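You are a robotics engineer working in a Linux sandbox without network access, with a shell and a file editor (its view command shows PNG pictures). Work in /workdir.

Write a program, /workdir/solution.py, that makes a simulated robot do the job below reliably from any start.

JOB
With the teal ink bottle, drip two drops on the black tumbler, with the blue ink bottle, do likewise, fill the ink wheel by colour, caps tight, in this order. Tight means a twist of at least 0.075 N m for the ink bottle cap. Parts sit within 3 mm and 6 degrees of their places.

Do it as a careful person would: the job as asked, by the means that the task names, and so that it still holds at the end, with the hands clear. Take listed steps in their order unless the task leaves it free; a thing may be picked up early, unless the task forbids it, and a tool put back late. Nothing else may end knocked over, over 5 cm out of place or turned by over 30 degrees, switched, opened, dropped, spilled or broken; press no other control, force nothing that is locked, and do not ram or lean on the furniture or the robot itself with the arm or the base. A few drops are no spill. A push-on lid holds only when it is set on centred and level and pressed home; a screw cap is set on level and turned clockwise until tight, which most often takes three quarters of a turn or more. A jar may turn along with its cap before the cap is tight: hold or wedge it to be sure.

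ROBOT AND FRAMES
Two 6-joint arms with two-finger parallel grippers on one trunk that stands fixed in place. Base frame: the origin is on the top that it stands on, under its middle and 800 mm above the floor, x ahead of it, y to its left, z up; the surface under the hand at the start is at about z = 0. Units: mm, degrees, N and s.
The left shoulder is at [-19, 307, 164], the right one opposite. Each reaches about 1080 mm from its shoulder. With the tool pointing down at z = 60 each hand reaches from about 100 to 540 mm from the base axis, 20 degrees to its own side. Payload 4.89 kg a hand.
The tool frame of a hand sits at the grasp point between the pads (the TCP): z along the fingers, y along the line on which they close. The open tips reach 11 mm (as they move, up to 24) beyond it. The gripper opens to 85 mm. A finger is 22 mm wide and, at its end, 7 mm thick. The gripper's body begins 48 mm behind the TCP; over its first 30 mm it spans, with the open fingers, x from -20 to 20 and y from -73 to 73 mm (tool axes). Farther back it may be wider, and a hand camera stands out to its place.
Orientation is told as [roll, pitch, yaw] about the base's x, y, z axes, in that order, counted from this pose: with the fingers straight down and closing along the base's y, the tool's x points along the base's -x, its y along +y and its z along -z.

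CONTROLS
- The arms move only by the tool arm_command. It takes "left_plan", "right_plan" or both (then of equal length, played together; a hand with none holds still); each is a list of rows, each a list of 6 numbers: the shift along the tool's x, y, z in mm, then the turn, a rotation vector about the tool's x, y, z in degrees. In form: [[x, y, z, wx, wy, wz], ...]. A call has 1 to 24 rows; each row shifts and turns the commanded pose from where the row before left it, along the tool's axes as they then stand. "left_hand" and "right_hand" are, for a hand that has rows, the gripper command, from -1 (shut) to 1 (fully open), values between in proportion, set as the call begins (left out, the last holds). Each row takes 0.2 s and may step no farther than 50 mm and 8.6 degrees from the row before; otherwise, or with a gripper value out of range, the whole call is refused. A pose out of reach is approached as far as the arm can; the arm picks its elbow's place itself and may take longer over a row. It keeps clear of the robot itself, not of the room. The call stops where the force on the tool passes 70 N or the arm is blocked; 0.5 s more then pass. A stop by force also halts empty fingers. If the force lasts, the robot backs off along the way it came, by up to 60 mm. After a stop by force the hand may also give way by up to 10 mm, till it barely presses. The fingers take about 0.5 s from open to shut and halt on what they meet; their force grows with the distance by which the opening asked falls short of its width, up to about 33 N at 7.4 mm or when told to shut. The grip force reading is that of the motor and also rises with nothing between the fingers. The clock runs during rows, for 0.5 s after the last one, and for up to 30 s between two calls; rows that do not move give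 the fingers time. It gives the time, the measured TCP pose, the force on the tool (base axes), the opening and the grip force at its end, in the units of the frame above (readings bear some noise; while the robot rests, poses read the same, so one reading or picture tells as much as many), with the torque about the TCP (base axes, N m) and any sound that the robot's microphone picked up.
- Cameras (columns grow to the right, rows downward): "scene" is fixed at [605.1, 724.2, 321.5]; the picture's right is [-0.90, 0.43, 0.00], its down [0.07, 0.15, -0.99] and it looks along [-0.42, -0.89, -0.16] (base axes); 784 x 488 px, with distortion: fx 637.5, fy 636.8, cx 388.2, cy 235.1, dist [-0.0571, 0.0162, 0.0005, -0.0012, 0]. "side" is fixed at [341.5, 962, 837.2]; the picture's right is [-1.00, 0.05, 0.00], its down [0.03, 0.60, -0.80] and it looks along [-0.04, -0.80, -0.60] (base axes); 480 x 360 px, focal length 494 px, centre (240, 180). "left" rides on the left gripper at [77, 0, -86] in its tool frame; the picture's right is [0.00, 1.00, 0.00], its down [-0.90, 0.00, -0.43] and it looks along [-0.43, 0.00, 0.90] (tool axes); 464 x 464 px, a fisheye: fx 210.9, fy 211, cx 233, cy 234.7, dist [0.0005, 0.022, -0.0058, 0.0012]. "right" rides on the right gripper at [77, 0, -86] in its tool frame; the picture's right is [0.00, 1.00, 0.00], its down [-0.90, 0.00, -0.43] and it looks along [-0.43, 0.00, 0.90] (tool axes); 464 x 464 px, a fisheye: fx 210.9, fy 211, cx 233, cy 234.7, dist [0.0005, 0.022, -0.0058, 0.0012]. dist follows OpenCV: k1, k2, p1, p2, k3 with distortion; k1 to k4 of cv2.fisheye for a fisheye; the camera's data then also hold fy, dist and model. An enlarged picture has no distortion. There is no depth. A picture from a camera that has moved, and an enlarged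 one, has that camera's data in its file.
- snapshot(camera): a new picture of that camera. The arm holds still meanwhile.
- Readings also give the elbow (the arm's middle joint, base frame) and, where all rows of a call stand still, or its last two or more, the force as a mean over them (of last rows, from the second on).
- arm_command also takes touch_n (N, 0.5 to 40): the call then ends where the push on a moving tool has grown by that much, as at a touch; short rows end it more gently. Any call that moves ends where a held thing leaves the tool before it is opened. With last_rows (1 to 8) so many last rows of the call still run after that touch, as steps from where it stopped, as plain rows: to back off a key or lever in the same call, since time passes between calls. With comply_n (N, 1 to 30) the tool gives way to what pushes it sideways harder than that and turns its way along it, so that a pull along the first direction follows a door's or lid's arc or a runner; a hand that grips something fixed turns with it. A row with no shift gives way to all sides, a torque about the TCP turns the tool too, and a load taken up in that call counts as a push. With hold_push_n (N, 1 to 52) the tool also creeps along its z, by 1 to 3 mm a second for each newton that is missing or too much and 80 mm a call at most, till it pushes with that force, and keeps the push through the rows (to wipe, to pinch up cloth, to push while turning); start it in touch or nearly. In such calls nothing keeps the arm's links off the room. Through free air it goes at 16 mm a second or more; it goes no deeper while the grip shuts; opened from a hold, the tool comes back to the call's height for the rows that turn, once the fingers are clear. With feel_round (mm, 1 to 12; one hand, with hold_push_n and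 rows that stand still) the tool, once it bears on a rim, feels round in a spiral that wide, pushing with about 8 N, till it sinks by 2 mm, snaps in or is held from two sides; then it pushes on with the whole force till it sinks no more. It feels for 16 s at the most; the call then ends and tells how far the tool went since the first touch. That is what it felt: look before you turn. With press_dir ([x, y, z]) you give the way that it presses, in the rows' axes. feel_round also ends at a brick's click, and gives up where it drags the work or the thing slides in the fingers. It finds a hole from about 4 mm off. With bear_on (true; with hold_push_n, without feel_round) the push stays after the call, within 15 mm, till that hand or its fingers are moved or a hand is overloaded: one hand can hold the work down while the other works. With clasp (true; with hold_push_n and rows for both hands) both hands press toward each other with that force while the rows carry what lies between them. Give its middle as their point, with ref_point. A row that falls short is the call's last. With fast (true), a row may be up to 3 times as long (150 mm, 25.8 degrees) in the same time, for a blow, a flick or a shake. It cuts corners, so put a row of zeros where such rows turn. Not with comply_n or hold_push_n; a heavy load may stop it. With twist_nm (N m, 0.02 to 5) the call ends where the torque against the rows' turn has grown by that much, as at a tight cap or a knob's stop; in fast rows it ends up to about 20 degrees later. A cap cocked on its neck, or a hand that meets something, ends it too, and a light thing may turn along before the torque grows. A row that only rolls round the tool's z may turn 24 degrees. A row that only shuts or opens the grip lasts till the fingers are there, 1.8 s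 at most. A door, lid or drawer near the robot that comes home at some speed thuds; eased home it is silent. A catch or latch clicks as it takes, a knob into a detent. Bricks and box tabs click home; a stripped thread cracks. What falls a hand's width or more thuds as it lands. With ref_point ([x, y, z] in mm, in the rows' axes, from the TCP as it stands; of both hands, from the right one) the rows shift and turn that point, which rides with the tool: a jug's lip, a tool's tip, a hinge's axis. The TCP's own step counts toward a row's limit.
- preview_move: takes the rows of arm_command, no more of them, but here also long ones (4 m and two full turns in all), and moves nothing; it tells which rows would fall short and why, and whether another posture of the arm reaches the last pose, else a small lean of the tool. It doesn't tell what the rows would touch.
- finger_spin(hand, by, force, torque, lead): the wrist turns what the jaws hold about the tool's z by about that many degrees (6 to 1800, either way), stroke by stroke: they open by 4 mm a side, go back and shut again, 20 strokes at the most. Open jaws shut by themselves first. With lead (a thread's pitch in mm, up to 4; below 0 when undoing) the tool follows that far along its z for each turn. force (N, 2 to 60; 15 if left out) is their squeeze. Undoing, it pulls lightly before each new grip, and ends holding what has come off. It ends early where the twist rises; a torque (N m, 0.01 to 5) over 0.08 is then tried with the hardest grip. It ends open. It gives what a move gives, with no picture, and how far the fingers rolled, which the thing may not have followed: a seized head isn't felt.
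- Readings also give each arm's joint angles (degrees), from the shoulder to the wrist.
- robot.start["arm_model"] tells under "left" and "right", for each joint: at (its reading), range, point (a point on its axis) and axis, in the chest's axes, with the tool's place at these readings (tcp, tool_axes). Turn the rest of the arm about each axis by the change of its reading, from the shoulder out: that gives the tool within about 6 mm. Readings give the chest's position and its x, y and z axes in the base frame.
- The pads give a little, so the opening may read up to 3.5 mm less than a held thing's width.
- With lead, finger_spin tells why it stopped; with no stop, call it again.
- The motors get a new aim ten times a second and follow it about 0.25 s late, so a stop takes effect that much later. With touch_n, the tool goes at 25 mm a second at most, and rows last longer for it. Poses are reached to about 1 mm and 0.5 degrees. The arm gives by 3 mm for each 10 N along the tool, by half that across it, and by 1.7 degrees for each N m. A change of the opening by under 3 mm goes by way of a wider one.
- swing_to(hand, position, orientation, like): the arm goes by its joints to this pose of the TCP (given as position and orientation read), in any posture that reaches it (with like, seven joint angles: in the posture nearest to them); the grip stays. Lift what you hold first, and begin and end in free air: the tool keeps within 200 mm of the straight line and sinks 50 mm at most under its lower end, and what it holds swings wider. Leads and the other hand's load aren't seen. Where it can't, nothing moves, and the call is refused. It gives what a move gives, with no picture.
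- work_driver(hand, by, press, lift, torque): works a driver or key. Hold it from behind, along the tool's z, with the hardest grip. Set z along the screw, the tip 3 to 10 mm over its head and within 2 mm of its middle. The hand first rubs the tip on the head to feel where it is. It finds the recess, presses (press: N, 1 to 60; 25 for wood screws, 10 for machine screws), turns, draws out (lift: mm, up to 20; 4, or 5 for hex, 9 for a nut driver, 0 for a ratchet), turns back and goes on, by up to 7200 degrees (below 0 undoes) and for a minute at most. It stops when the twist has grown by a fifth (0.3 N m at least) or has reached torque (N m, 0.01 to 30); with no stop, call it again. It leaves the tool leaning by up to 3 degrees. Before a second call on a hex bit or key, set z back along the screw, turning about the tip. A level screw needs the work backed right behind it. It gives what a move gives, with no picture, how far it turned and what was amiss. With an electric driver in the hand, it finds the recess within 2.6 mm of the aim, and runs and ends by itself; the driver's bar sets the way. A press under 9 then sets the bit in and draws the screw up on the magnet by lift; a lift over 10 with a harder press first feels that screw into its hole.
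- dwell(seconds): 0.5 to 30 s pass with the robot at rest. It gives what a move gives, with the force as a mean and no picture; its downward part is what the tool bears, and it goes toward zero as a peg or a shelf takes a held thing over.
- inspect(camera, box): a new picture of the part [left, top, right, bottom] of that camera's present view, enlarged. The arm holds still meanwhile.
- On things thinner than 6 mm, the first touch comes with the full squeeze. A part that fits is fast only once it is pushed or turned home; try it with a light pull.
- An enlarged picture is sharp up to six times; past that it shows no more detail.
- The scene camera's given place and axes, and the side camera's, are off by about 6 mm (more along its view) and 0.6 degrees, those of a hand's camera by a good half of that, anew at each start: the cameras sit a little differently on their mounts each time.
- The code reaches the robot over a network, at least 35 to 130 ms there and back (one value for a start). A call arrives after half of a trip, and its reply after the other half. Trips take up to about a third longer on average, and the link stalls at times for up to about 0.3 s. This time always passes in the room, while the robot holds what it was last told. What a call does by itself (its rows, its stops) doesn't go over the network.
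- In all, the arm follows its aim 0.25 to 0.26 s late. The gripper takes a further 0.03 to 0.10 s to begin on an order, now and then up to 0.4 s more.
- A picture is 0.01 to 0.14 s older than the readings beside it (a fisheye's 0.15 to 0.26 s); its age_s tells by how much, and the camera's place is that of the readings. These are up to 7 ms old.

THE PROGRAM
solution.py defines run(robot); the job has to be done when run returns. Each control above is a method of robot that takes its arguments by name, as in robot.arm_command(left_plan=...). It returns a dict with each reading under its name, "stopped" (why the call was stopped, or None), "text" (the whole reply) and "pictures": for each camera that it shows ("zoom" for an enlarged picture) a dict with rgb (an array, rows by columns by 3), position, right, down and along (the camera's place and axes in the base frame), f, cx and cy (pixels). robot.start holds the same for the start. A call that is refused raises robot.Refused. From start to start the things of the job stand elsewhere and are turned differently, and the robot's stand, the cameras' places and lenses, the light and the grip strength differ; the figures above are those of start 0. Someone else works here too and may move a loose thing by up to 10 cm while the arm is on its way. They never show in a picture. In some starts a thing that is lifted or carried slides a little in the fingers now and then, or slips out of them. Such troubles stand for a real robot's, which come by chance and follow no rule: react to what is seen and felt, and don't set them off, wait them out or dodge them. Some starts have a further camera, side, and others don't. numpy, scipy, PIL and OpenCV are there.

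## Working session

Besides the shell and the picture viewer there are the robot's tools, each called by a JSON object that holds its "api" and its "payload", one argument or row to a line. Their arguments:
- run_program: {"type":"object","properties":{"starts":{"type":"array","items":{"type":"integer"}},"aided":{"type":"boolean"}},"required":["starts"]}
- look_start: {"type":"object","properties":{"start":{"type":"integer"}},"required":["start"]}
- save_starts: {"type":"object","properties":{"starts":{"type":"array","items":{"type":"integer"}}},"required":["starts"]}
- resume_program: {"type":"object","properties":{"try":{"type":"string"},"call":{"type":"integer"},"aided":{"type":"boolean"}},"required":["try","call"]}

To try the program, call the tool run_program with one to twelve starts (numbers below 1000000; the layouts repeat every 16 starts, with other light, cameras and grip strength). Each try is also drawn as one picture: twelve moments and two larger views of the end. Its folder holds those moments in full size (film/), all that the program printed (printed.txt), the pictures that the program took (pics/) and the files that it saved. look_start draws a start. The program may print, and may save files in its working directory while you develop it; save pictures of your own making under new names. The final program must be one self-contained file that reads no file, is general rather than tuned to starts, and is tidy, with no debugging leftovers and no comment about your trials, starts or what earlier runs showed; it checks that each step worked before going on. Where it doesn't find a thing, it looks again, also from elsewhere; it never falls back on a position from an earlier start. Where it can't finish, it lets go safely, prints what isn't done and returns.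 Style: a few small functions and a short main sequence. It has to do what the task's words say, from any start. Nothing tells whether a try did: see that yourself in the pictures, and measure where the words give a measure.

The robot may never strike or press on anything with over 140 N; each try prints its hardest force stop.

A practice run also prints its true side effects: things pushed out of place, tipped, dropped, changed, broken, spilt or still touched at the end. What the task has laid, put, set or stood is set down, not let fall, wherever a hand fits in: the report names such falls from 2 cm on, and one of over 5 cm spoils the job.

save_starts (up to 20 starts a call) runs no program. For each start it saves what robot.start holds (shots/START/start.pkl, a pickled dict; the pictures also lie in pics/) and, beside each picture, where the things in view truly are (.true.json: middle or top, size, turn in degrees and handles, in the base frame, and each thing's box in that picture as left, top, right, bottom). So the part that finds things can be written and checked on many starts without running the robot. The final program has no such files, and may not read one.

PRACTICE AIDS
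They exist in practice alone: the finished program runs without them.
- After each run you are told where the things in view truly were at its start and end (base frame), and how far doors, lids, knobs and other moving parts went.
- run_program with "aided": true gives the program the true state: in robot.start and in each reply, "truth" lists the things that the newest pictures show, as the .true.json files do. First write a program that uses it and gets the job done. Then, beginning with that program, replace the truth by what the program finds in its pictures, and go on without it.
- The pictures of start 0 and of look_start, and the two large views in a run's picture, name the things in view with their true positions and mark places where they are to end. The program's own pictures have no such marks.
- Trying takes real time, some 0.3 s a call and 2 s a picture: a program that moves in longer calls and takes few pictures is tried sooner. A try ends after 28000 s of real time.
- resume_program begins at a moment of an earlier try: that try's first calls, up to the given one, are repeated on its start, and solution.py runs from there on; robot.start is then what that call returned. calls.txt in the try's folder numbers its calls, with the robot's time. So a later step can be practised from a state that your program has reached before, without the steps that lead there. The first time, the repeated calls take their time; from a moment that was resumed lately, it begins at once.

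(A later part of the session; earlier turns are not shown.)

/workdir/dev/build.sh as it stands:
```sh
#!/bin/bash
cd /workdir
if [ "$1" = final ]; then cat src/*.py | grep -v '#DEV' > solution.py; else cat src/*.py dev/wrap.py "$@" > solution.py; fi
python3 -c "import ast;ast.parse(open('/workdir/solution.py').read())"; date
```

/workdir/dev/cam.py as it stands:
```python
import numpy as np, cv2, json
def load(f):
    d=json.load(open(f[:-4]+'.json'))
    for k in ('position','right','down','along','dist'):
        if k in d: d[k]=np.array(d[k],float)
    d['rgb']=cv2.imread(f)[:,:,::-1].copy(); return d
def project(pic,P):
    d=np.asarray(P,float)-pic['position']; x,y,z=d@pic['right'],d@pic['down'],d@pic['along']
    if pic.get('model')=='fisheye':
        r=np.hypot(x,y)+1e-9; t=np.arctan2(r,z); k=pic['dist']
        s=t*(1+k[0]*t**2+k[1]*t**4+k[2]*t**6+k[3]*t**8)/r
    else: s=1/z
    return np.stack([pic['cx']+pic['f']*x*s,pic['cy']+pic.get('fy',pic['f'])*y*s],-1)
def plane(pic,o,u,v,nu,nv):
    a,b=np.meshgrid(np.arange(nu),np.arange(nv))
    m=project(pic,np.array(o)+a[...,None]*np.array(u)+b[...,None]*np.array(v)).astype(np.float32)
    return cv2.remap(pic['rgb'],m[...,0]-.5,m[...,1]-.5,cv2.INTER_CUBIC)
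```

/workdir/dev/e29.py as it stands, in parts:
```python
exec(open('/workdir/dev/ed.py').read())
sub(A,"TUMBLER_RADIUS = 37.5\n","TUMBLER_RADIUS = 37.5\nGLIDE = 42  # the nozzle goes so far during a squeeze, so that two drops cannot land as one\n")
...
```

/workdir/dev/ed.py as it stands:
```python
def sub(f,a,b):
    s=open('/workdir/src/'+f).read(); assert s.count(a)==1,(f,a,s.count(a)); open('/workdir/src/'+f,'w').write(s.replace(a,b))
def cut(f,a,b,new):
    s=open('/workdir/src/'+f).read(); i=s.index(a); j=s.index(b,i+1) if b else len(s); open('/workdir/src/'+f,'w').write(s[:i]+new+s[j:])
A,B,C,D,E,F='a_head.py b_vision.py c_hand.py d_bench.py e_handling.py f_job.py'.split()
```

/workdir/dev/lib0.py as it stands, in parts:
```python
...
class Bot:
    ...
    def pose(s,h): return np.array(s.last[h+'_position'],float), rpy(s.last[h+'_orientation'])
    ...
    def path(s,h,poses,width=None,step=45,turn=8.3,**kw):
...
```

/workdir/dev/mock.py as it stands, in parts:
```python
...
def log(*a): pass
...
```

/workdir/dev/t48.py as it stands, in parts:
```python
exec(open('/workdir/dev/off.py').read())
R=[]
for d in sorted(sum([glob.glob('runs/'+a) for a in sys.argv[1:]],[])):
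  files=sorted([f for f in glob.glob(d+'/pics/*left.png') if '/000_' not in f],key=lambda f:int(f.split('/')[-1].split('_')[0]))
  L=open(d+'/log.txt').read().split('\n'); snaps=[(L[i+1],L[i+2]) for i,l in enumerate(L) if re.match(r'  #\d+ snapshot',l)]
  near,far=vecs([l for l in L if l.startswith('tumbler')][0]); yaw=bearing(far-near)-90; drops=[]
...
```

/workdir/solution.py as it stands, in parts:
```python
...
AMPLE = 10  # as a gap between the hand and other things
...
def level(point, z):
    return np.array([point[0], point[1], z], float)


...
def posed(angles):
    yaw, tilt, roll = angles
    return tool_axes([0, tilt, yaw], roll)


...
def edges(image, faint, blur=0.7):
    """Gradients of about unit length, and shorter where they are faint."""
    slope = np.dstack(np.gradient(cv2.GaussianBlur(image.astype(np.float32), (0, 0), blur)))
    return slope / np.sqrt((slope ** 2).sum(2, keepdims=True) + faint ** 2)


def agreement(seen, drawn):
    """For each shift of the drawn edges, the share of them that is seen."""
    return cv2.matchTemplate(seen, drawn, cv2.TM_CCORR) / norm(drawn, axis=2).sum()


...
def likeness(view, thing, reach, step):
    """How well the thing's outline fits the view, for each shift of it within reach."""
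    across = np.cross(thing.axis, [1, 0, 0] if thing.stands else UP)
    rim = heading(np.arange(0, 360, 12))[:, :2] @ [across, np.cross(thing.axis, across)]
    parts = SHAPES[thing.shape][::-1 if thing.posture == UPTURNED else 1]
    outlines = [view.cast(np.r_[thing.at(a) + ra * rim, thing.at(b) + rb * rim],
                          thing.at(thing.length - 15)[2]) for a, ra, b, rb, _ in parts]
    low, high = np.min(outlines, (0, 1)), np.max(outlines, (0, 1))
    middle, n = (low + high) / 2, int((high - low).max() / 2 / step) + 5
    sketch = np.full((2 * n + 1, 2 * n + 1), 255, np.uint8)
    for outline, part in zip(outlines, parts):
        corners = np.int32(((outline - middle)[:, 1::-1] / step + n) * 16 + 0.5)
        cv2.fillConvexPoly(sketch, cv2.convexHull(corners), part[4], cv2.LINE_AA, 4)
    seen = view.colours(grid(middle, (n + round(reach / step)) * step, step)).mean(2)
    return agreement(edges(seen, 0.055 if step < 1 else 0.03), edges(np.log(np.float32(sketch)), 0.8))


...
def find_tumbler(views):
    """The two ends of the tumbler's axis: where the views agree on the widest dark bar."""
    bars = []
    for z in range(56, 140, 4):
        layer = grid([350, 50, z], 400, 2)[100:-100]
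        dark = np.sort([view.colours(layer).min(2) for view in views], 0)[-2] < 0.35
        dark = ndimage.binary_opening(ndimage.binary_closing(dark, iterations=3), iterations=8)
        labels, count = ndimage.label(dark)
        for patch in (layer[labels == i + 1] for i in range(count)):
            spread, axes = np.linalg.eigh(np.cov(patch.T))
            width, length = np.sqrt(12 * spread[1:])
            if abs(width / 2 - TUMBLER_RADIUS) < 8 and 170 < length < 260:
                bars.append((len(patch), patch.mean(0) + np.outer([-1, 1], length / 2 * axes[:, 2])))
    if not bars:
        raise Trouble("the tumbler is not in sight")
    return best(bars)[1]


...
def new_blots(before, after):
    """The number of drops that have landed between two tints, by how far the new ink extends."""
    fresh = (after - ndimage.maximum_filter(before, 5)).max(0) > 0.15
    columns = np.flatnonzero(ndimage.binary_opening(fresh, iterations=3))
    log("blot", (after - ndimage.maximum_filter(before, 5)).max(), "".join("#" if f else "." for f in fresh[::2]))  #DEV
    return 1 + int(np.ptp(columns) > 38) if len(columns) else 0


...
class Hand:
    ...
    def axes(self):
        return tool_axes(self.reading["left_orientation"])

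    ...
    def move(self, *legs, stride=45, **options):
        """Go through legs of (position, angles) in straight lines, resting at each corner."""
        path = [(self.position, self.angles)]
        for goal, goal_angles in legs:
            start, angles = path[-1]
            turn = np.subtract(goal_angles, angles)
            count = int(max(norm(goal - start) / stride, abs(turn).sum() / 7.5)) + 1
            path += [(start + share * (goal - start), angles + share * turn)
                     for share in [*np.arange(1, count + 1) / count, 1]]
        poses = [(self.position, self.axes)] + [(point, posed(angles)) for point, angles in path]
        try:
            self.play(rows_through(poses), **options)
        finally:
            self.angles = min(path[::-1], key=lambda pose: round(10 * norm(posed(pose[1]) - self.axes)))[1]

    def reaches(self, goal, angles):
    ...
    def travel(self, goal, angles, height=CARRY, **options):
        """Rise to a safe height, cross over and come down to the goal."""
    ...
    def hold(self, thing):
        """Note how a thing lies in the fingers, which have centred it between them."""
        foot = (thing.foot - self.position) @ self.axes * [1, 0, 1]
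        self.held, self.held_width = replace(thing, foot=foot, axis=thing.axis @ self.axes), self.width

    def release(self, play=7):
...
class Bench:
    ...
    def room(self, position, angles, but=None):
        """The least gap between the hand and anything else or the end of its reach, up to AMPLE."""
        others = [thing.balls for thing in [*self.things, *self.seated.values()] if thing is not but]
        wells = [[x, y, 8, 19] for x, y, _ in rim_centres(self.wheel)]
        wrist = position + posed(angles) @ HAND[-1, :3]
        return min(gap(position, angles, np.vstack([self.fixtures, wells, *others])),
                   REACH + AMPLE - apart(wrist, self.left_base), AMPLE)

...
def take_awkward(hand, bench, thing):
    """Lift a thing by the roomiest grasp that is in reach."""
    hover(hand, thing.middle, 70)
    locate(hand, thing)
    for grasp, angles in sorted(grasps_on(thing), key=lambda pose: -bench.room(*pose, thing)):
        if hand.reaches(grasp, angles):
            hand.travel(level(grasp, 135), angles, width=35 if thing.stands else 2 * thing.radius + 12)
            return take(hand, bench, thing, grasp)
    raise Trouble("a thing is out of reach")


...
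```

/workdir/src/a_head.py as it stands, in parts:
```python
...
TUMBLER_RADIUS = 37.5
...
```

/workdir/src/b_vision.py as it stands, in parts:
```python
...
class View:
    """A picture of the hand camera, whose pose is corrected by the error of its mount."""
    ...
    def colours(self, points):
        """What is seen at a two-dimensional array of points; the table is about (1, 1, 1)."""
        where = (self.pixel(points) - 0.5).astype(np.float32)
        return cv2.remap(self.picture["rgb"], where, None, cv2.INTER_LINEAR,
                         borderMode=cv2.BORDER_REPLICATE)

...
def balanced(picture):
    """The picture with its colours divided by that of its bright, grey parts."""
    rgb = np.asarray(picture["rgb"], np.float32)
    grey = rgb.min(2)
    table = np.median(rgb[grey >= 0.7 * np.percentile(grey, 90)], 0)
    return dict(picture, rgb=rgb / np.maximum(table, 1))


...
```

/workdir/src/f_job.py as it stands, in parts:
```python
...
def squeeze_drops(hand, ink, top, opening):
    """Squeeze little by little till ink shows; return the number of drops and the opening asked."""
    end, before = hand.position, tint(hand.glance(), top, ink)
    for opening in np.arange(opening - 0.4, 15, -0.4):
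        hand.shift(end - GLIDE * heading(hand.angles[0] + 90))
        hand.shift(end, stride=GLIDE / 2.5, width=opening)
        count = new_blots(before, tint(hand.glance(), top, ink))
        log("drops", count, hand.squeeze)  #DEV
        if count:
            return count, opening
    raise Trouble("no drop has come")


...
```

View /workdir/view/a.png

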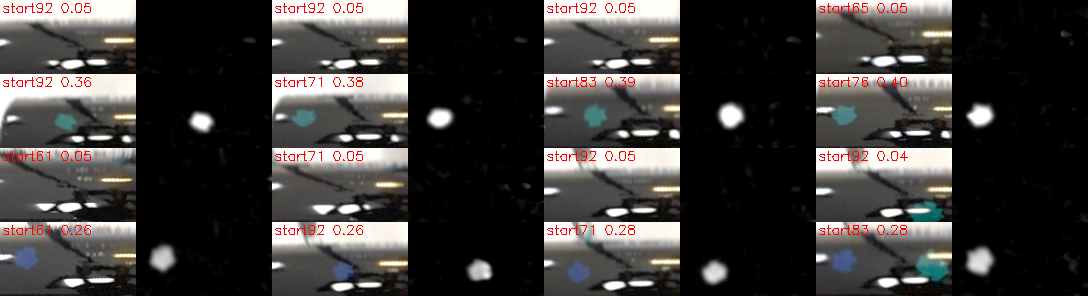

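```bash
cd /workdir && cat > dev/e30.py <<'EOF'
exec(open('/workdir/dev/ed.py').read())
sub(B,".max(0) > 0.15",".max(0) > 0.13")
sub(B,'''    return agreement(edges(seen, 0.055 if step < 1 else 0.03), edges(np.log(np.float32(sketch)), 0.8))
''','''    drawn = edges(np.log(np.float32(sketch)), 0.8)
    return agreement(edges(seen, 0.055 if step < 1 else 0.03), drawn)
''')
sub(B,'''                bars.append((len(patch), patch.mean(0) + np.outer([-1, 1], length / 2 * axes[:, 2])))
''','''                ends = patch.mean(0) + np.outer([-1, 1], length / 2 * axes[:, 2])
                bars.append((len(patch), ends))
''')
sub(C,'''            self.angles = min(path[::-1], key=lambda pose: round(10 * norm(posed(pose[1]) - self.axes)))[1]
''','''            self.angles = min((angles for _, angles in path[::-1]),
                              key=lambda angles: round(10 * norm(posed(angles) - self.axes)))
''')
sub(C,'''        self.held, self.held_width = replace(thing, foot=foot, axis=thing.axis @ self.axes), self.width
''','''        self.held = replace(thing, foot=foot, axis=thing.axis @ self.axes)
        self.held_width = self.width
''')
sub(D,'''        """The least gap between the hand and anything else or the end of its reach, up to AMPLE."""
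        others = [thing.balls for thing in [*self.things, *self.seated.values()] if thing is not but]
''','''        """The least gap from the hand to anything else or to the end of its reach, up to AMPLE."""
        things = [*self.things, *self.seated.values()]
        others = [thing.balls for thing in things if thing is not but]
''')
sub(E,'''            hand.travel(level(grasp, 135), angles, width=35 if thing.stands else 2 * thing.radius + 12)
''','''            opening = 35 if thing.stands else 2 * thing.radius + 12
            hand.travel(level(grasp, 135), angles, width=opening)
''')
EOF
python3 dev/e30.py; python3 dev/mock.py | head -5; dev/build.sh final; awk 'length>100{print FILENAME": "FNR": "$0}' solution.py; python3 dev/unused.py; wc solution.py; grep -n -B3 -A2 "^# -----" solution.py | head -60; grep -n "log(" solution.py; cp -r src src_052
```

```text
Done.
619.5999999999998 294
Trouble: force
Done.
624.5999999999998 295
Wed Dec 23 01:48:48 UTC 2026
unused def run
unused def __init__
unused def __init__
unused def __init__
110 functions; longest [(18, 'identify'), (18, 'tighten'), (19, 'fit_mount'), (19, 'set_cap'), (22, 'survey')]
 1056  5578 45475 solution.py
118-    return "open" if colour in INKS else "capped"
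119-
120-
121:# ---------------------------------------------------------------- geometry
122-
123-def heading(degrees):
--
179-            for (p, a), (q, b) in zip(poses, poses[1:])]
180-
181-
182:# ---------------------------------------------------------------- pictures
183-
184-class View:
--
253-                      (saturation < 0.15) & (value > 0.75)])
254-
255-
256:# ---------------------------------------------------------------- bottles and caps in pictures
257-
258-def likeness(view, thing, reach, step):
--
350-    return shares / shares.max()
351-
352-
353:# ---------------------------------------------------------------- wheel and tumbler in pictures
354-
355-def rim_centres(pose):
--
459-    return 1 + int(np.ptp(columns) > 38) if len(columns) else 0
460-
461-
462:# ---------------------------------------------------------------- the arms
463-
464-class Hand:
--
613-            raise Trouble("the right arm was stopped")
614-
615-
616:# ---------------------------------------------------------------- the table
617-
618-class Bench:
--
753-                            len(bench.uncapped))
754-
755-
756:# ---------------------------------------------------------------- taking and setting down
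757-
758-def locate(hand, thing):
--
876-        set_aside(hand, bench, (AISLE, hand.angles[1], 0), 45)
877-
878-
879:# ---------------------------------------------------------------- the steps of the job
880-
881-def hold_gently(hand):
272:    drawn = edges(np.log(np.float32(sketch)), 0.8)
363:    return edges(np.log(chroma + 0.17), 0.05 + 0.05 * step, 1.2)
```

{"api": "run_program", "payload": {
  "starts": [96,97,98,99,100,101,102,103]
}}

```text
start 96: the program ran to its end; ended at 652 s after 391 calls; force stops 0; side effects: none; picture: runs/052_start96/film.png
truly, at the start (base frame, mm): teal ink bottle middle [211.0, -151.0, 43.0], turned -71.0 degrees; black tumbler middle [350.0, 185.0, 96.0], turned 0.0 degrees; blue ink bottle middle [211.0, -208.0, 43.0], turned -70.0 degrees; red ink bottle middle [246.0, -96.0, 43.0], turned -132.0 degrees; orange ink bottle middle [275.0, -162.0, 43.0], turned -58.0 degrees; yellow ink bottle middle [385.0, -276.0, 43.0], turned -60.0 degrees; green ink bottle middle [269.0, -225.0, 43.0], turned -76.0 degrees; purple ink bottle middle [206.0, -267.0, 43.0], turned -97.0 degrees; pink ink bottle middle [209.0, -364.0, 43.0], turned -131.0 degrees; white ink bottle middle [179.0, -63.0, 43.0], turned -83.0 degrees; ink bottle cap middle [162.0, -125.0, 17.0], turned -90.0 degrees; ink bottle cap middle [162.0, -183.0, 17.0], turned -90.0 degrees; heat gun switch middle [368.0, -513.0, 49.0], slid to 0.0 (shut 0.0, open 16.0); heat gun middle [396.0, -470.0, 28.0], turned 60.0 degrees; ink bottle cap middle [299.0, -347.0, 73.0], turned -106.0 degrees; ink bottle cap middle [209.0, -364.0, 73.0], turned -131.0 degrees
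truly, at the end (base frame, mm): teal ink bottle middle [471.0, -171.0, 55.0], turned -162.0 degrees; black tumbler middle [350.0, 184.0, 96.0], turned -180.0 degrees; blue ink bottle middle [446.0, -201.0, 55.0], turned -44.0 degrees; red ink bottle middle [374.0, -114.0, 55.0], turned -96.0 degrees; orange ink bottle middle [408.0, -95.0, 55.0], turned -56.0 degrees; yellow ink bottle middle [446.0, -102.0, 55.0], turned -132.0 degrees; green ink bottle middle [471.0, -132.0, 55.0], turned -66.0 degrees; purple ink bottle middle [408.0, -207.0, 55.0], turned -91.0 degrees; pink ink bottle middle [374.0, -188.0, 55.0], turned -91.0 degrees; white ink bottle middle [360.0, -151.0, 55.0], turned -92.0 degrees; ink bottle cap middle [471.0, -171.0, 85.0], turned 58.0 degrees; ink bottle cap middle [446.0, -201.0, 85.0], turned 137.0 degrees; ink bottle cap middle [360.0, -151.0, 85.0], turned -92.0 degrees; ink bottle cap middle [374.0, -188.0, 85.0], turned -91.0 degrees; ink bottle cap middle [374.0, -114.0, 85.0], turned -96.0 degrees; ink bottle cap middle [408.0, -207.0, 85.0], turned -91.0 degrees
truly, parts that move: heat gun switch slides from 0 (shut) to 16 (open) mm: 0 at the start, 0 to 0 on the way, 0 at the end; dial turns from 0 (shut) to 355 (open) degrees: 0 at the start, 0 to 0 on the way, 0 at the end; drive socket turns from 0 (shut) to 360 (open) degrees: 2262.5 at the start, 2262.5 to 3848.3 on the way, 3848.3 at the end; turner switch turns from -12 (shut) to 12 (open) degrees: 12 at the start, 12 to 12 on the way, 12 at the end
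Done.

start 97: the program ran to its end; ended at 735 s after 432 calls; force stops 0; side effects: none; picture: runs/052_start97/film.png
truly, at the start (base frame, mm): teal ink bottle middle [226.0, -184.0, 43.0], turned -64.0 degrees; black tumbler middle [350.0, 135.0, 96.0], turned 0.0 degrees; blue ink bottle middle [212.0, -242.0, 43.0], turned -76.0 degrees; red ink bottle middle [305.0, -138.0, 43.0], turned 169.0 degrees; orange ink bottle middle [290.0, -211.0, 43.0], turned -80.0 degrees; yellow ink bottle middle [347.0, -312.0, 43.0], turned -107.0 degrees; green ink bottle middle [419.0, -337.0, 43.0], turned -70.0 degrees; purple ink bottle middle [237.0, -315.0, 43.0], turned -82.0 degrees; pink ink bottle middle [163.0, -322.0, 43.0], turned -93.0 degrees; white ink bottle middle [192.0, -119.0, 43.0], turned -79.0 degrees; ink bottle cap middle [174.0, -164.0, 17.0], turned -83.0 degrees; ink bottle cap middle [166.0, -212.0, 17.0], turned -96.0 degrees; lid middle [535.0, -180.0, 83.0], turned -65.0 degrees; dial middle [550.0, -120.0, 48.0], turned to 0.0 degrees (shut 0.0, open 355.0); ink bottle cap middle [237.0, -315.0, 73.0], turned -82.0 degrees; ink bottle cap middle [163.0, -322.0, 73.0], turned -93.0 degrees
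truly, at the end (base frame, mm): teal ink bottle middle [471.0, -221.0, 55.0], turned -159.0 degrees; black tumbler middle [350.0, 134.0, 96.0], turned 180.0 degrees; blue ink bottle middle [446.0, -251.0, 55.0], turned -62.0 degrees; red ink bottle middle [374.0, -164.0, 55.0], turned -156.0 degrees; orange ink bottle middle [408.0, -145.0, 55.0], turned -86.0 degrees; yellow ink bottle middle [446.0, -152.0, 55.0], turned -124.0 degrees; green ink bottle middle [471.0, -182.0, 55.0], turned -90.0 degrees; purple ink bottle middle [407.0, -258.0, 55.0], turned -91.0 degrees; pink ink bottle middle [373.0, -238.0, 55.0], turned 59.0 degrees; white ink bottle middle [360.0, -201.0, 55.0], turned -83.0 degrees; ink bottle cap middle [446.0, -251.0, 85.0], turned 135.0 degrees; ink bottle cap middle [471.0, -221.0, 85.0], turned 47.0 degrees; ink bottle cap middle [360.0, -201.0, 85.0], turned -83.0 degrees; ink bottle cap middle [373.0, -238.0, 85.0], turned 59.0 degrees; ink bottle cap middle [374.0, -164.0, 85.0], turned -156.0 degrees; ink bottle cap middle [407.0, -258.0, 85.0], turned -91.0 degrees
truly, parts that move: dial turns from 0 (shut) to 355 (open) degrees: 0 at the start, 0 to 0 on the way, 0 at the end; drive socket turns from 0 (shut) to 360 (open) degrees: 2531.9 at the start, 2531.9 to 4371.5 on the way, 4371.5 at the end; turner switch turns from -12 (shut) to 12 (open) degrees: 12 at the start, 12 to 12 on the way, 12 at the end
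Done.

start 98: the program ran to its end; ended at 680 s after 430 calls; force stops 0; side effects: none; picture: runs/052_start98/film.png
truly, at the start (base frame, mm): teal ink bottle middle [223.0, -201.0, 43.0], turned -82.0 degrees; black tumbler middle [350.0, 135.0, 96.0], turned 0.0 degrees; blue ink bottle middle [211.0, -258.0, 43.0], turned -70.0 degrees; red ink bottle middle [275.0, -173.0, 43.0], turned 78.0 degrees; orange ink bottle middle [363.0, -347.0, 43.0], turned -89.0 degrees; yellow ink bottle middle [297.0, -229.0, 43.0], turned -81.0 degrees; green ink bottle middle [283.0, -277.0, 43.0], turned -88.0 degrees; purple ink bottle middle [184.0, -313.0, 43.0], turned -62.0 degrees; pink ink bottle middle [234.0, -380.0, 43.0], turned 95.0 degrees; white ink bottle middle [187.0, -99.0, 43.0], turned -85.0 degrees; ink bottle cap middle [180.0, -166.0, 17.0], turned -101.0 degrees; ink bottle cap middle [162.0, -233.0, 17.0], turned -90.0 degrees; ink bottle cap middle [184.0, -313.0, 73.0], turned -62.0 degrees; lid middle [535.0, -180.0, 83.0], turned -65.0 degrees; ink bottle cap middle [234.0, -380.0, 73.0], turned 95.0 degrees; ink bottle cap middle [283.0, -277.0, 73.0], turned -88.0 degrees
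truly, at the end (base frame, mm): teal ink bottle middle [471.0, -221.0, 55.0], turned -175.0 degrees; black tumbler middle [350.0, 134.0, 96.0], turned -180.0 degrees; blue ink bottle middle [446.0, -251.0, 55.0], turned -41.0 degrees; red ink bottle middle [374.0, -165.0, 55.0], turned 107.0 degrees; orange ink bottle middle [407.0, -145.0, 55.0], turned -118.0 degrees; yellow ink bottle middle [446.0, -152.0, 55.0], turned -92.0 degrees; green ink bottle middle [471.0, -182.0, 55.0], turned -177.0 degrees; purple ink bottle middle [407.0, -257.0, 55.0], turned -108.0 degrees; pink ink bottle middle [374.0, -238.0, 55.0], turned -161.0 degrees; white ink bottle middle [360.0, -201.0, 55.0], turned -89.0 degrees; ink bottle cap middle [471.0, -221.0, 85.0], turned 52.0 degrees; ink bottle cap middle [446.0, -251.0, 85.0], turned 139.0 degrees; ink bottle cap middle [360.0, -201.0, 85.0], turned -89.0 degrees; ink bottle cap middle [374.0, -238.0, 85.0], turned -161.0 degrees; ink bottle cap middle [374.0, -165.0, 85.0], turned 107.0 degrees; ink bottle cap middle [407.0, -257.0, 85.0], turned -108.0 degrees
truly, parts that move: drive socket turns from 0 (shut) to 360 (open) degrees: 333.5 at the start, 333.5 to 4375.3 on the way, 4375.3 at the end; dial turns from 0 (shut) to 355 (open) degrees: 0 at the start, 0 to 0 on the way, 0 at the end; turner switch turns from -12 (shut) to 12 (open) degrees: 12 at the start, 12 to 12 on the way, 12 at the end
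Done.

start 99: the program ran to its end; ended at 947 s after 538 calls; force stops 0; side effects: none; picture: runs/052_start99/film.png
truly, at the start (base frame, mm): teal ink bottle middle [211.0, -201.0, 43.0], turned -71.0 degrees; black tumbler middle [350.0, 135.0, 96.0], turned 0.0 degrees; blue ink bottle middle [229.0, -267.0, 43.0], turned 103.0 degrees; red ink bottle middle [285.0, -148.0, 43.0], turned -112.0 degrees; orange ink bottle middle [380.0, -323.0, 43.0], turned -82.0 degrees; yellow ink bottle middle [302.0, -270.0, 43.0], turned -87.0 degrees; green ink bottle middle [256.0, -326.0, 43.0], turned -86.0 degrees; purple ink bottle middle [201.0, -318.0, 43.0], turned -85.0 degrees; pink ink bottle middle [186.0, -387.0, 43.0], turned -52.0 degrees; white ink bottle middle [183.0, -105.0, 43.0], turned -110.0 degrees; ink bottle cap middle [162.0, -175.0, 17.0], turned -90.0 degrees; ink bottle cap middle [162.0, -243.0, 17.0], turned -93.0 degrees; ink bottle cap middle [299.0, -397.0, 73.0], turned -106.0 degrees; lid middle [535.0, -180.0, 83.0], turned -65.0 degrees; ink bottle cap middle [380.0, -323.0, 73.0], turned -82.0 degrees; dial middle [550.0, -120.0, 48.0], turned to 0.0 degrees (shut 0.0, open 355.0)
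truly, at the end (base frame, mm): teal ink bottle middle [471.0, -221.0, 55.0], turned 165.0 degrees; black tumbler middle [350.0, 134.0, 96.0], turned 180.0 degrees; blue ink bottle middle [447.0, -251.0, 55.0], turned 118.0 degrees; red ink bottle middle [374.0, -165.0, 55.0], turned -92.0 degrees; orange ink bottle middle [408.0, -145.0, 55.0], turned -61.0 degrees; yellow ink bottle middle [446.0, -152.0, 55.0], turned -92.0 degrees; green ink bottle middle [472.0, -182.0, 55.0], turned -138.0 degrees; purple ink bottle middle [408.0, -258.0, 55.0], turned -91.0 degrees; pink ink bottle middle [375.0, -238.0, 55.0], turned 99.0 degrees; white ink bottle middle [361.0, -201.0, 55.0], turned -106.0 degrees; ink bottle cap middle [447.0, -251.0, 85.0], turned 140.0 degrees; ink bottle cap middle [471.0, -221.0, 85.0], turned 61.0 degrees; ink bottle cap middle [361.0, -201.0, 85.0], turned -106.0 degrees; ink bottle cap middle [375.0, -238.0, 85.0], turned 99.0 degrees; ink bottle cap middle [374.0, -165.0, 85.0], turned -92.0 degrees; ink bottle cap middle [408.0, -258.0, 85.0], turned -91.0 degrees
truly, parts that move: dial turns from 0 (shut) to 355 (open) degrees: 0 at the start, 0 to 0 on the way, 0 at the end; drive socket turns from 0 (shut) to 360 (open) degrees: 627.2 at the start, 627.2 to 7832.9 on the way, 7832.9 at the end; turner switch turns from -12 (shut) to 12 (open) degrees: 12 at the start, 12 to 12 on the way, 12 at the end
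Trouble: stopped in row 9 (left hand): the held thing left the tool; the commanded pose is now the measured one
Trouble: stopped in row 8 (left hand): the held thing left the tool; the commanded pose is now the measured one
Done.

start 100: the program ran to its end; ended at 657 s after 401 calls; force stops 0; side effects: none; picture: runs/052_start100/film.png
truly, at the start (base frame, mm): teal ink bottle middle [234.0, -192.0, 43.0], turned 78.0 degrees; black tumbler middle [350.0, 135.0, 96.0], turned 0.0 degrees; blue ink bottle middle [216.0, -271.0, 43.0], turned 101.0 degrees; red ink bottle middle [283.0, -180.0, 43.0], turned -91.0 degrees; orange ink bottle middle [273.0, -247.0, 43.0], turned -70.0 degrees; yellow ink bottle middle [280.0, -330.0, 43.0], turned -169.0 degrees; green ink bottle middle [335.0, -333.0, 43.0], turned 28.0 degrees; purple ink bottle middle [162.0, -320.0, 43.0], turned -80.0 degrees; pink ink bottle middle [213.0, -410.0, 43.0], turned 53.0 degrees; white ink bottle middle [215.0, -142.0, 43.0], turned -111.0 degrees; ink bottle cap middle [162.0, -175.0, 17.0], turned -90.0 degrees; ink bottle cap middle [163.0, -250.0, 17.0], turned -96.0 degrees; ink bottle cap middle [162.0, -320.0, 73.0], turned -80.0 degrees; ink bottle cap middle [280.0, -330.0, 73.0], turned -169.0 degrees; ink bottle cap middle [213.0, -410.0, 73.0], turned 53.0 degrees; ink bottle cap middle [273.0, -247.0, 73.0], turned -70.0 degrees
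truly, at the end (base frame, mm): teal ink bottle middle [470.0, -221.0, 55.0], turned -18.0 degrees; black tumbler middle [350.0, 134.0, 96.0], turned 180.0 degrees; blue ink bottle middle [445.0, -251.0, 55.0], turned 134.0 degrees; red ink bottle middle [374.0, -164.0, 55.0], turned -60.0 degrees; orange ink bottle middle [407.0, -145.0, 55.0], turned -72.0 degrees; yellow ink bottle middle [446.0, -152.0, 55.0], turned -165.0 degrees; green ink bottle middle [470.0, -182.0, 55.0], turned 0.0 degrees; purple ink bottle middle [407.0, -257.0, 55.0], turned 90.0 degrees; pink ink bottle middle [373.0, -238.0, 55.0], turned 140.0 degrees; white ink bottle middle [360.0, -201.0, 55.0], turned -107.0 degrees; ink bottle cap middle [470.0, -221.0, 85.0], turned 53.0 degrees; ink bottle cap middle [445.0, -251.0, 85.0], turned 141.0 degrees; ink bottle cap middle [360.0, -201.0, 85.0], turned -107.0 degrees; ink bottle cap middle [373.0, -238.0, 85.0], turned 140.0 degrees; ink bottle cap middle [374.0, -164.0, 85.0], turned -60.0 degrees; ink bottle cap middle [407.0, -257.0, 85.0], turned 90.0 degrees
truly, parts that move: drive socket turns from 0 (shut) to 360 (open) degrees: 339.2 at the start, 339.2 to 3765.5 on the way, 3765.5 at the end; dial turns from 0 (shut) to 355 (open) degrees: 0 at the start, 0 to 0 on the way, 0 at the end
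Done.

start 101: the program ran to its end; ended at 782 s after 459 calls; force stops 0; side effects: none; picture: runs/052_start101/film.png
truly, at the start (base frame, mm): teal ink bottle middle [224.0, -153.0, 43.0], turned -77.0 degrees; black tumbler middle [350.0, 185.0, 96.0], turned 0.0 degrees; blue ink bottle middle [217.0, -203.0, 43.0], turned -77.0 degrees; red ink bottle middle [243.0, -95.0, 43.0], turned -123.0 degrees; orange ink bottle middle [343.0, -280.0, 43.0], turned -33.0 degrees; yellow ink bottle middle [300.0, -185.0, 43.0], turned -94.0 degrees; green ink bottle middle [261.0, -278.0, 43.0], turned 132.0 degrees; purple ink bottle middle [184.0, -272.0, 43.0], turned -109.0 degrees; pink ink bottle middle [205.0, -361.0, 43.0], turned -116.0 degrees; white ink bottle middle [185.0, -60.0, 43.0], turned -57.0 degrees; ink bottle cap middle [178.0, -122.0, 17.0], turned -96.0 degrees; ink bottle cap middle [172.0, -173.0, 17.0], turned -96.0 degrees; lid middle [535.0, -130.0, 83.0], turned -65.0 degrees; ink bottle cap middle [299.0, -347.0, 73.0], turned -106.0 degrees; dial middle [550.0, -70.0, 48.0], turned to 0.0 degrees (shut 0.0, open 355.0); green foam arm middle [675.0, -276.0, 175.0], turned -90.0 degrees
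truly, at the end (base frame, mm): teal ink bottle middle [471.0, -170.0, 55.0], turned -176.0 degrees; black tumbler middle [350.0, 184.0, 96.0], turned 180.0 degrees; blue ink bottle middle [447.0, -200.0, 55.0], turned -54.0 degrees; red ink bottle middle [373.0, -115.0, 55.0], turned -91.0 degrees; orange ink bottle middle [407.0, -95.0, 55.0], turned 30.0 degrees; yellow ink bottle middle [446.0, -101.0, 55.0], turned -91.0 degrees; green ink bottle middle [471.0, -130.0, 55.0], turned 89.0 degrees; purple ink bottle middle [408.0, -207.0, 55.0], turned -91.0 degrees; pink ink bottle middle [375.0, -188.0, 55.0], turned -62.0 degrees; white ink bottle middle [360.0, -151.0, 55.0], turned -54.0 degrees; ink bottle cap middle [471.0, -170.0, 85.0], turned -76.0 degrees; ink bottle cap middle [447.0, -200.0, 85.0], turned 161.0 degrees; ink bottle cap middle [360.0, -151.0, 85.0], turned -54.0 degrees; ink bottle cap middle [375.0, -188.0, 85.0], turned -62.0 degrees; ink bottle cap middle [373.0, -115.0, 85.0], turned -91.0 degrees; ink bottle cap middle [408.0, -207.0, 85.0], turned -91.0 degrees
truly, parts that move: dial turns from 0 (shut) to 355 (open) degrees: 0 at the start, 0 to 0 on the way, 0 at the end; heat gun switch slides from 0 (shut) to 16 (open) mm: 0 at the start, 0 to 0 on the way, 0 at the end; drive socket turns from 0 (shut) to 360 (open) degrees: 2421.7 at the start, 2421.7 to 3966.7 on the way, 3966.7 at the end; turner switch turns from -12 (shut) to 12 (open) degrees: 12 at the start, 12 to 12 on the way, 12 at the end
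Trouble: stopped in row 9 (left hand): the held thing left the tool; the commanded pose is now the measured one
Done.

start 102: the program ran to its end; ended at 951 s after 464 calls; force stops 0; side effects: none; picture: runs/052_start102/film.png
truly, at the start (base frame, mm): teal ink bottle middle [211.0, -201.0, 43.0], turned -71.0 degrees; black tumbler middle [350.0, 135.0, 96.0], turned 0.0 degrees; blue ink bottle middle [211.0, -258.0, 43.0], turned -70.0 degrees; red ink bottle middle [289.0, -163.0, 43.0], turned 6.0 degrees; orange ink bottle middle [285.0, -217.0, 43.0], turned 136.0 degrees; yellow ink bottle middle [361.0, -337.0, 43.0], turned -89.0 degrees; green ink bottle middle [270.0, -273.0, 43.0], turned -77.0 degrees; purple ink bottle middle [154.0, -296.0, 43.0], turned -72.0 degrees; pink ink bottle middle [215.0, -377.0, 43.0], turned -105.0 degrees; white ink bottle middle [196.0, -129.0, 43.0], turned -98.0 degrees; ink bottle cap middle [162.0, -175.0, 17.0], turned -90.0 degrees; ink bottle cap middle [162.0, -233.0, 17.0], turned -90.0 degrees; ink bottle cap middle [270.0, -273.0, 73.0], turned -77.0 degrees; ink bottle cap middle [285.0, -217.0, 73.0], turned 136.0 degrees; ink bottle cap middle [215.0, -377.0, 73.0], turned -105.0 degrees; ink bottle cap middle [154.0, -296.0, 73.0], turned -72.0 degrees
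truly, at the end (base frame, mm): teal ink bottle middle [472.0, -221.0, 55.0], turned -155.0 degrees; black tumbler middle [350.0, 134.0, 96.0], turned 180.0 degrees; blue ink bottle middle [446.0, -251.0, 55.0], turned -32.0 degrees; red ink bottle middle [374.0, -165.0, 55.0], turned 19.0 degrees; orange ink bottle middle [409.0, -145.0, 55.0], turned 144.0 degrees; yellow ink bottle middle [446.0, -153.0, 55.0], turned -156.0 degrees; green ink bottle middle [472.0, -182.0, 55.0], turned -62.0 degrees; purple ink bottle middle [408.0, -258.0, 55.0], turned -117.0 degrees; pink ink bottle middle [374.0, -238.0, 55.0], turned 29.0 degrees; white ink bottle middle [361.0, -201.0, 55.0], turned -92.0 degrees; ink bottle cap middle [472.0, -221.0, 85.0], turned -11.0 degrees; ink bottle cap middle [446.0, -251.0, 85.0], turned 140.0 degrees; ink bottle cap middle [361.0, -201.0, 85.0], turned -92.0 degrees; ink bottle cap middle [374.0, -238.0, 85.0], turned 29.0 degrees; ink bottle cap middle [374.0, -165.0, 85.0], turned 19.0 degrees; ink bottle cap middle [408.0, -258.0, 85.0], turned -117.0 degrees
truly, parts that move: drive socket turns from 0 (shut) to 360 (open) degrees: 332.6 at the start, 332.6 to 3872.6 on the way, 3872.6 at the end
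Done.

start 103: the program ran to its end; ended at 705 s after 415 calls; force stops 0; side effects: none; picture: runs/052_start103/film.png
truly, at the start (base frame, mm): teal ink bottle middle [211.0, -204.0, 43.0], turned -68.0 degrees; black tumbler middle [350.0, 135.0, 96.0], turned 0.0 degrees; blue ink bottle middle [207.0, -263.0, 43.0], turned -64.0 degrees; red ink bottle middle [291.0, -146.0, 43.0], turned 134.0 degrees; orange ink bottle middle [400.0, -348.0, 43.0], turned -63.0 degrees; yellow ink bottle middle [264.0, -220.0, 43.0], turned -86.0 degrees; green ink bottle middle [325.0, -329.0, 43.0], turned -64.0 degrees; purple ink bottle middle [152.0, -339.0, 43.0], turned -71.0 degrees; pink ink bottle middle [189.0, -410.0, 43.0], turned -124.0 degrees; white ink bottle middle [193.0, -124.0, 43.0], turned -85.0 degrees; ink bottle cap middle [161.0, -180.0, 17.0], turned -87.0 degrees; ink bottle cap middle [156.0, -244.0, 17.0], turned -83.0 degrees; lid middle [535.0, -180.0, 83.0], turned -65.0 degrees; ink bottle cap middle [325.0, -329.0, 73.0], turned -64.0 degrees; ink bottle cap middle [299.0, -397.0, 73.0], turned -106.0 degrees; ink bottle cap middle [400.0, -348.0, 73.0], turned -63.0 degrees
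truly, at the end (base frame, mm): teal ink bottle middle [471.0, -221.0, 55.0], turned -153.0 degrees; black tumbler middle [350.0, 134.0, 96.0], turned 180.0 degrees; blue ink bottle middle [446.0, -251.0, 55.0], turned -47.0 degrees; red ink bottle middle [374.0, -164.0, 55.0], turned 162.0 degrees; orange ink bottle middle [408.0, -145.0, 55.0], turned -36.0 degrees; yellow ink bottle middle [446.0, -152.0, 55.0], turned -90.0 degrees; green ink bottle middle [471.0, -182.0, 55.0], turned -153.0 degrees; purple ink bottle middle [408.0, -257.0, 55.0], turned 86.0 degrees; pink ink bottle middle [374.0, -238.0, 55.0], turned 29.0 degrees; white ink bottle middle [361.0, -201.0, 55.0], turned -92.0 degrees; ink bottle cap middle [471.0, -221.0, 85.0], turned 46.0 degrees; ink bottle cap middle [446.0, -251.0, 85.0], turned 139.0 degrees; ink bottle cap middle [361.0, -201.0, 85.0], turned -92.0 degrees; ink bottle cap middle [374.0, -238.0, 85.0], turned 29.0 degrees; ink bottle cap middle [374.0, -164.0, 85.0], turned 162.0 degrees; ink bottle cap middle [408.0, -257.0, 85.0], turned 86.0 degrees
truly, parts that move: drive socket turns from 0 (shut) to 360 (open) degrees: 597.8 at the start, 597.8 to 3770.8 on the way, 3770.8 at the end; dial turns from 0 (shut) to 355 (open) degrees: 0 at the start, 0 to 0 on the way, 0 at the end; turner switch turns from -12 (shut) to 12 (open) degrees: 12 at the start, 12 to 12 on the way, 12 at the end
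Done.
```

```bash
cd /workdir && cat > dev/t49.py <<'EOF'
exec(open('/workdir/dev/off.py').read())
# the tumbler's surface unrolled in its own frame, from all pictures taken while dripping
out=[]
for d in sorted(sum([glob.glob('runs/'+a) for a in sys.argv[1:]],[]),key=lambda d:int(d.split('start')[1])):
  T={int(l.split()[0]):float(l.split()[1]) for l in open(d+'/calls.txt')}
  snaps=[int(l.split()[0]) for l in open(d+'/calls.txt') if 'snapshot' in l]
  files=sorted([f for f in glob.glob(d+'/pics/*left.png') if '/000_' not in f],key=lambda f:int(f.split('/')[-1].split('_')[0]))
  dy=50*(int(d.split('start')[1])%16 in (0,5)); groups=[]
  for f,c in zip(files,snaps):
    p=load(f)
    if p['along'][2]<-0.85 and p['position'][2]>280: continue
    v=View(balanced(p),np.zeros(6))
    if not groups or norm(groups[-1][-1][0].eye-v.eye)>15: groups.append([])
    groups[-1].append((v,T[c]))
  ims=[]
  for g in groups:
    s,y=np.mgrid[-12:28:0.7,25:250:0.7]; a=s/TUMBLER_RADIUS
    P=np.dstack([350+TUMBLER_RADIUS*np.sin(a),y+dy,96+TUMBLER_RADIUS*np.cos(a)])
    C=np.array([v.colours(P) for v,t in g]); k=cv2.GaussianBlur(np.moveaxis(C[...,2]-C[...,0],0,2).copy(),(0,0),1).reshape(*s.shape,-1).argmax(2)
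    im=np.take_along_axis(C,k[None,...,None],0)[0]
    im=np.uint8(np.clip(im**0.6*255,0,255))[:,:,::-1].copy(); im[-1]=255
    last=np.uint8((k==len(g)-1)&((C[-1,...,2]-C[-1,...,0])-(C[0,...,2]-C[0,...,0])>0.08))
    cv2.drawContours(im,cv2.findContours(cv2.dilate(cv2.erode(last,np.ones((5,5))),np.ones((11,11))),0,1)[0],-1,(0,255,255),1)
    cv2.putText(im,'%s n=%d'%(d[14:],len(g)),(250,12),0,0.4,(0,0,255)); ims.append(im)
  out.append(np.vstack(ims)); print(d,len(files),len(snaps),[len(g) for g in groups])
h=max(map(len,out)); out=[np.pad(c,((0,h-len(c)+8),(0,6),(0,0))) for c in out]; out+=[out[0]*0]*(-len(out)%4)
cv2.imwrite('view/a.png',np.vstack([np.hstack(out[i:i+4]) for i in range(0,len(out),4)]))
EOF
python3 dev/t49.py '052_*'
```

```text
runs/052_start96 24 24 [2, 7, 5, 4]
runs/052_start97 32 32 [6, 6, 8, 6]
runs/052_start98 35 35 [7, 9, 8, 5]
runs/052_start99 36 36 [6, 3, 5, 4]
runs/052_start100 24 24 [3, 6, 5, 4]
runs/052_start101 33 33 [6, 3, 6, 6]
runs/052_start102 25 25 [6, 4, 3, 6]
runs/052_start103 22 22 [5, 4, 5, 2]
```

View /workdir/view/a.png

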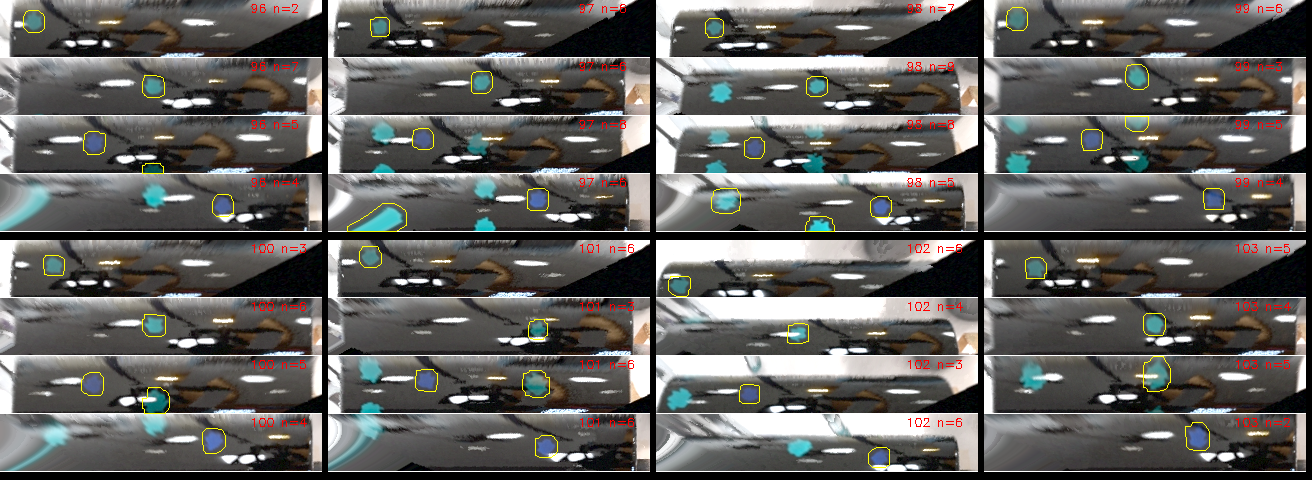

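```bash
cd /workdir && grep -h "^tumbler" runs/0[34]*/log.txt | tr -d '[]' | awk '{y=$3; if(y>50)y-=50; print int(y+0.5)}' | sort -n | uniq -c | tr '\n' ';'; echo; grep -h "^tumbler" runs/0[34]*/log.txt | tr -d '[]' | awk '{print int($2+0.5), $4}' | sort -n | uniq -c | tr '\n' ';'; echo; awk '{d=$2-p; p=$2; if(d>7)printf "#%s t%s +%.1f %s; ",$1,$2,d,$4}' runs/052_start102/calls.txt; echo; awk '{d=$2-p; p=$2; if(d>7)printf "#%s t%s +%.1f %s; ",$1,$2,d,$4}' runs/052_start103/calls.txt; echo; for s in 102 103; do awk '{d=$2-p; p=$2; n[$4]++; t[$4]+=d} END{for(k in n)printf "%s %d %.0f; ",k,n[k],t[k]; print ""}' runs/052_start$s/calls.txt; done; sed -n 100,104p runs/052_start102/calls.txt
```

```text
      1 16;      4 18;     16 19;     17 20;      7 21;      2 22;      1 23;      1 25;      1 26;
      2 344 100.;      5 344 96.;      3 345 100.;      8 345 96.;      3 346 100.;      1 346 92.;      6 346 96.;      4 347 100.;     13 347 96.;      1 348 100.;      4 348 96.;
#26 t68.7 +20.3 arm_command; #186 t317.5 +17.8 arm_command; #266 t451.3 +7.5 arm_command; #294 t518.3 +17.2 arm_command; #298 t540.2 +17.2 arm_command; #303 t563.2 +17.2 arm_command; #307 t585.2 +17.2 arm_command; #312 t608.1 +17.1 arm_command; #317 t631.1 +17.2 arm_command; #322 t654.1 +17.2 arm_command; #326 t676.0 +17.1 arm_command; #331 t699.0 +17.2 arm_command; #335 t721.0 +17.1 arm_command; #340 t744.2 +17.2 arm_command; #370 t809.5 +11.5 arm_command; 
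#26 t67.6 +19.3 arm_command; 
inspect 43 16; snapshot 25 9; dwell 1 1; arm_command 395 924; 
inspect 45 17; preview_move 2 0; snapshot 22 8; dwell 1 1; arm_command 345 678; 
100 165.6 s arm_command
101 168.9 s arm_command
102 169.9 s arm_command
103 171.8 s arm_command
104 172.8 s arm_command
```

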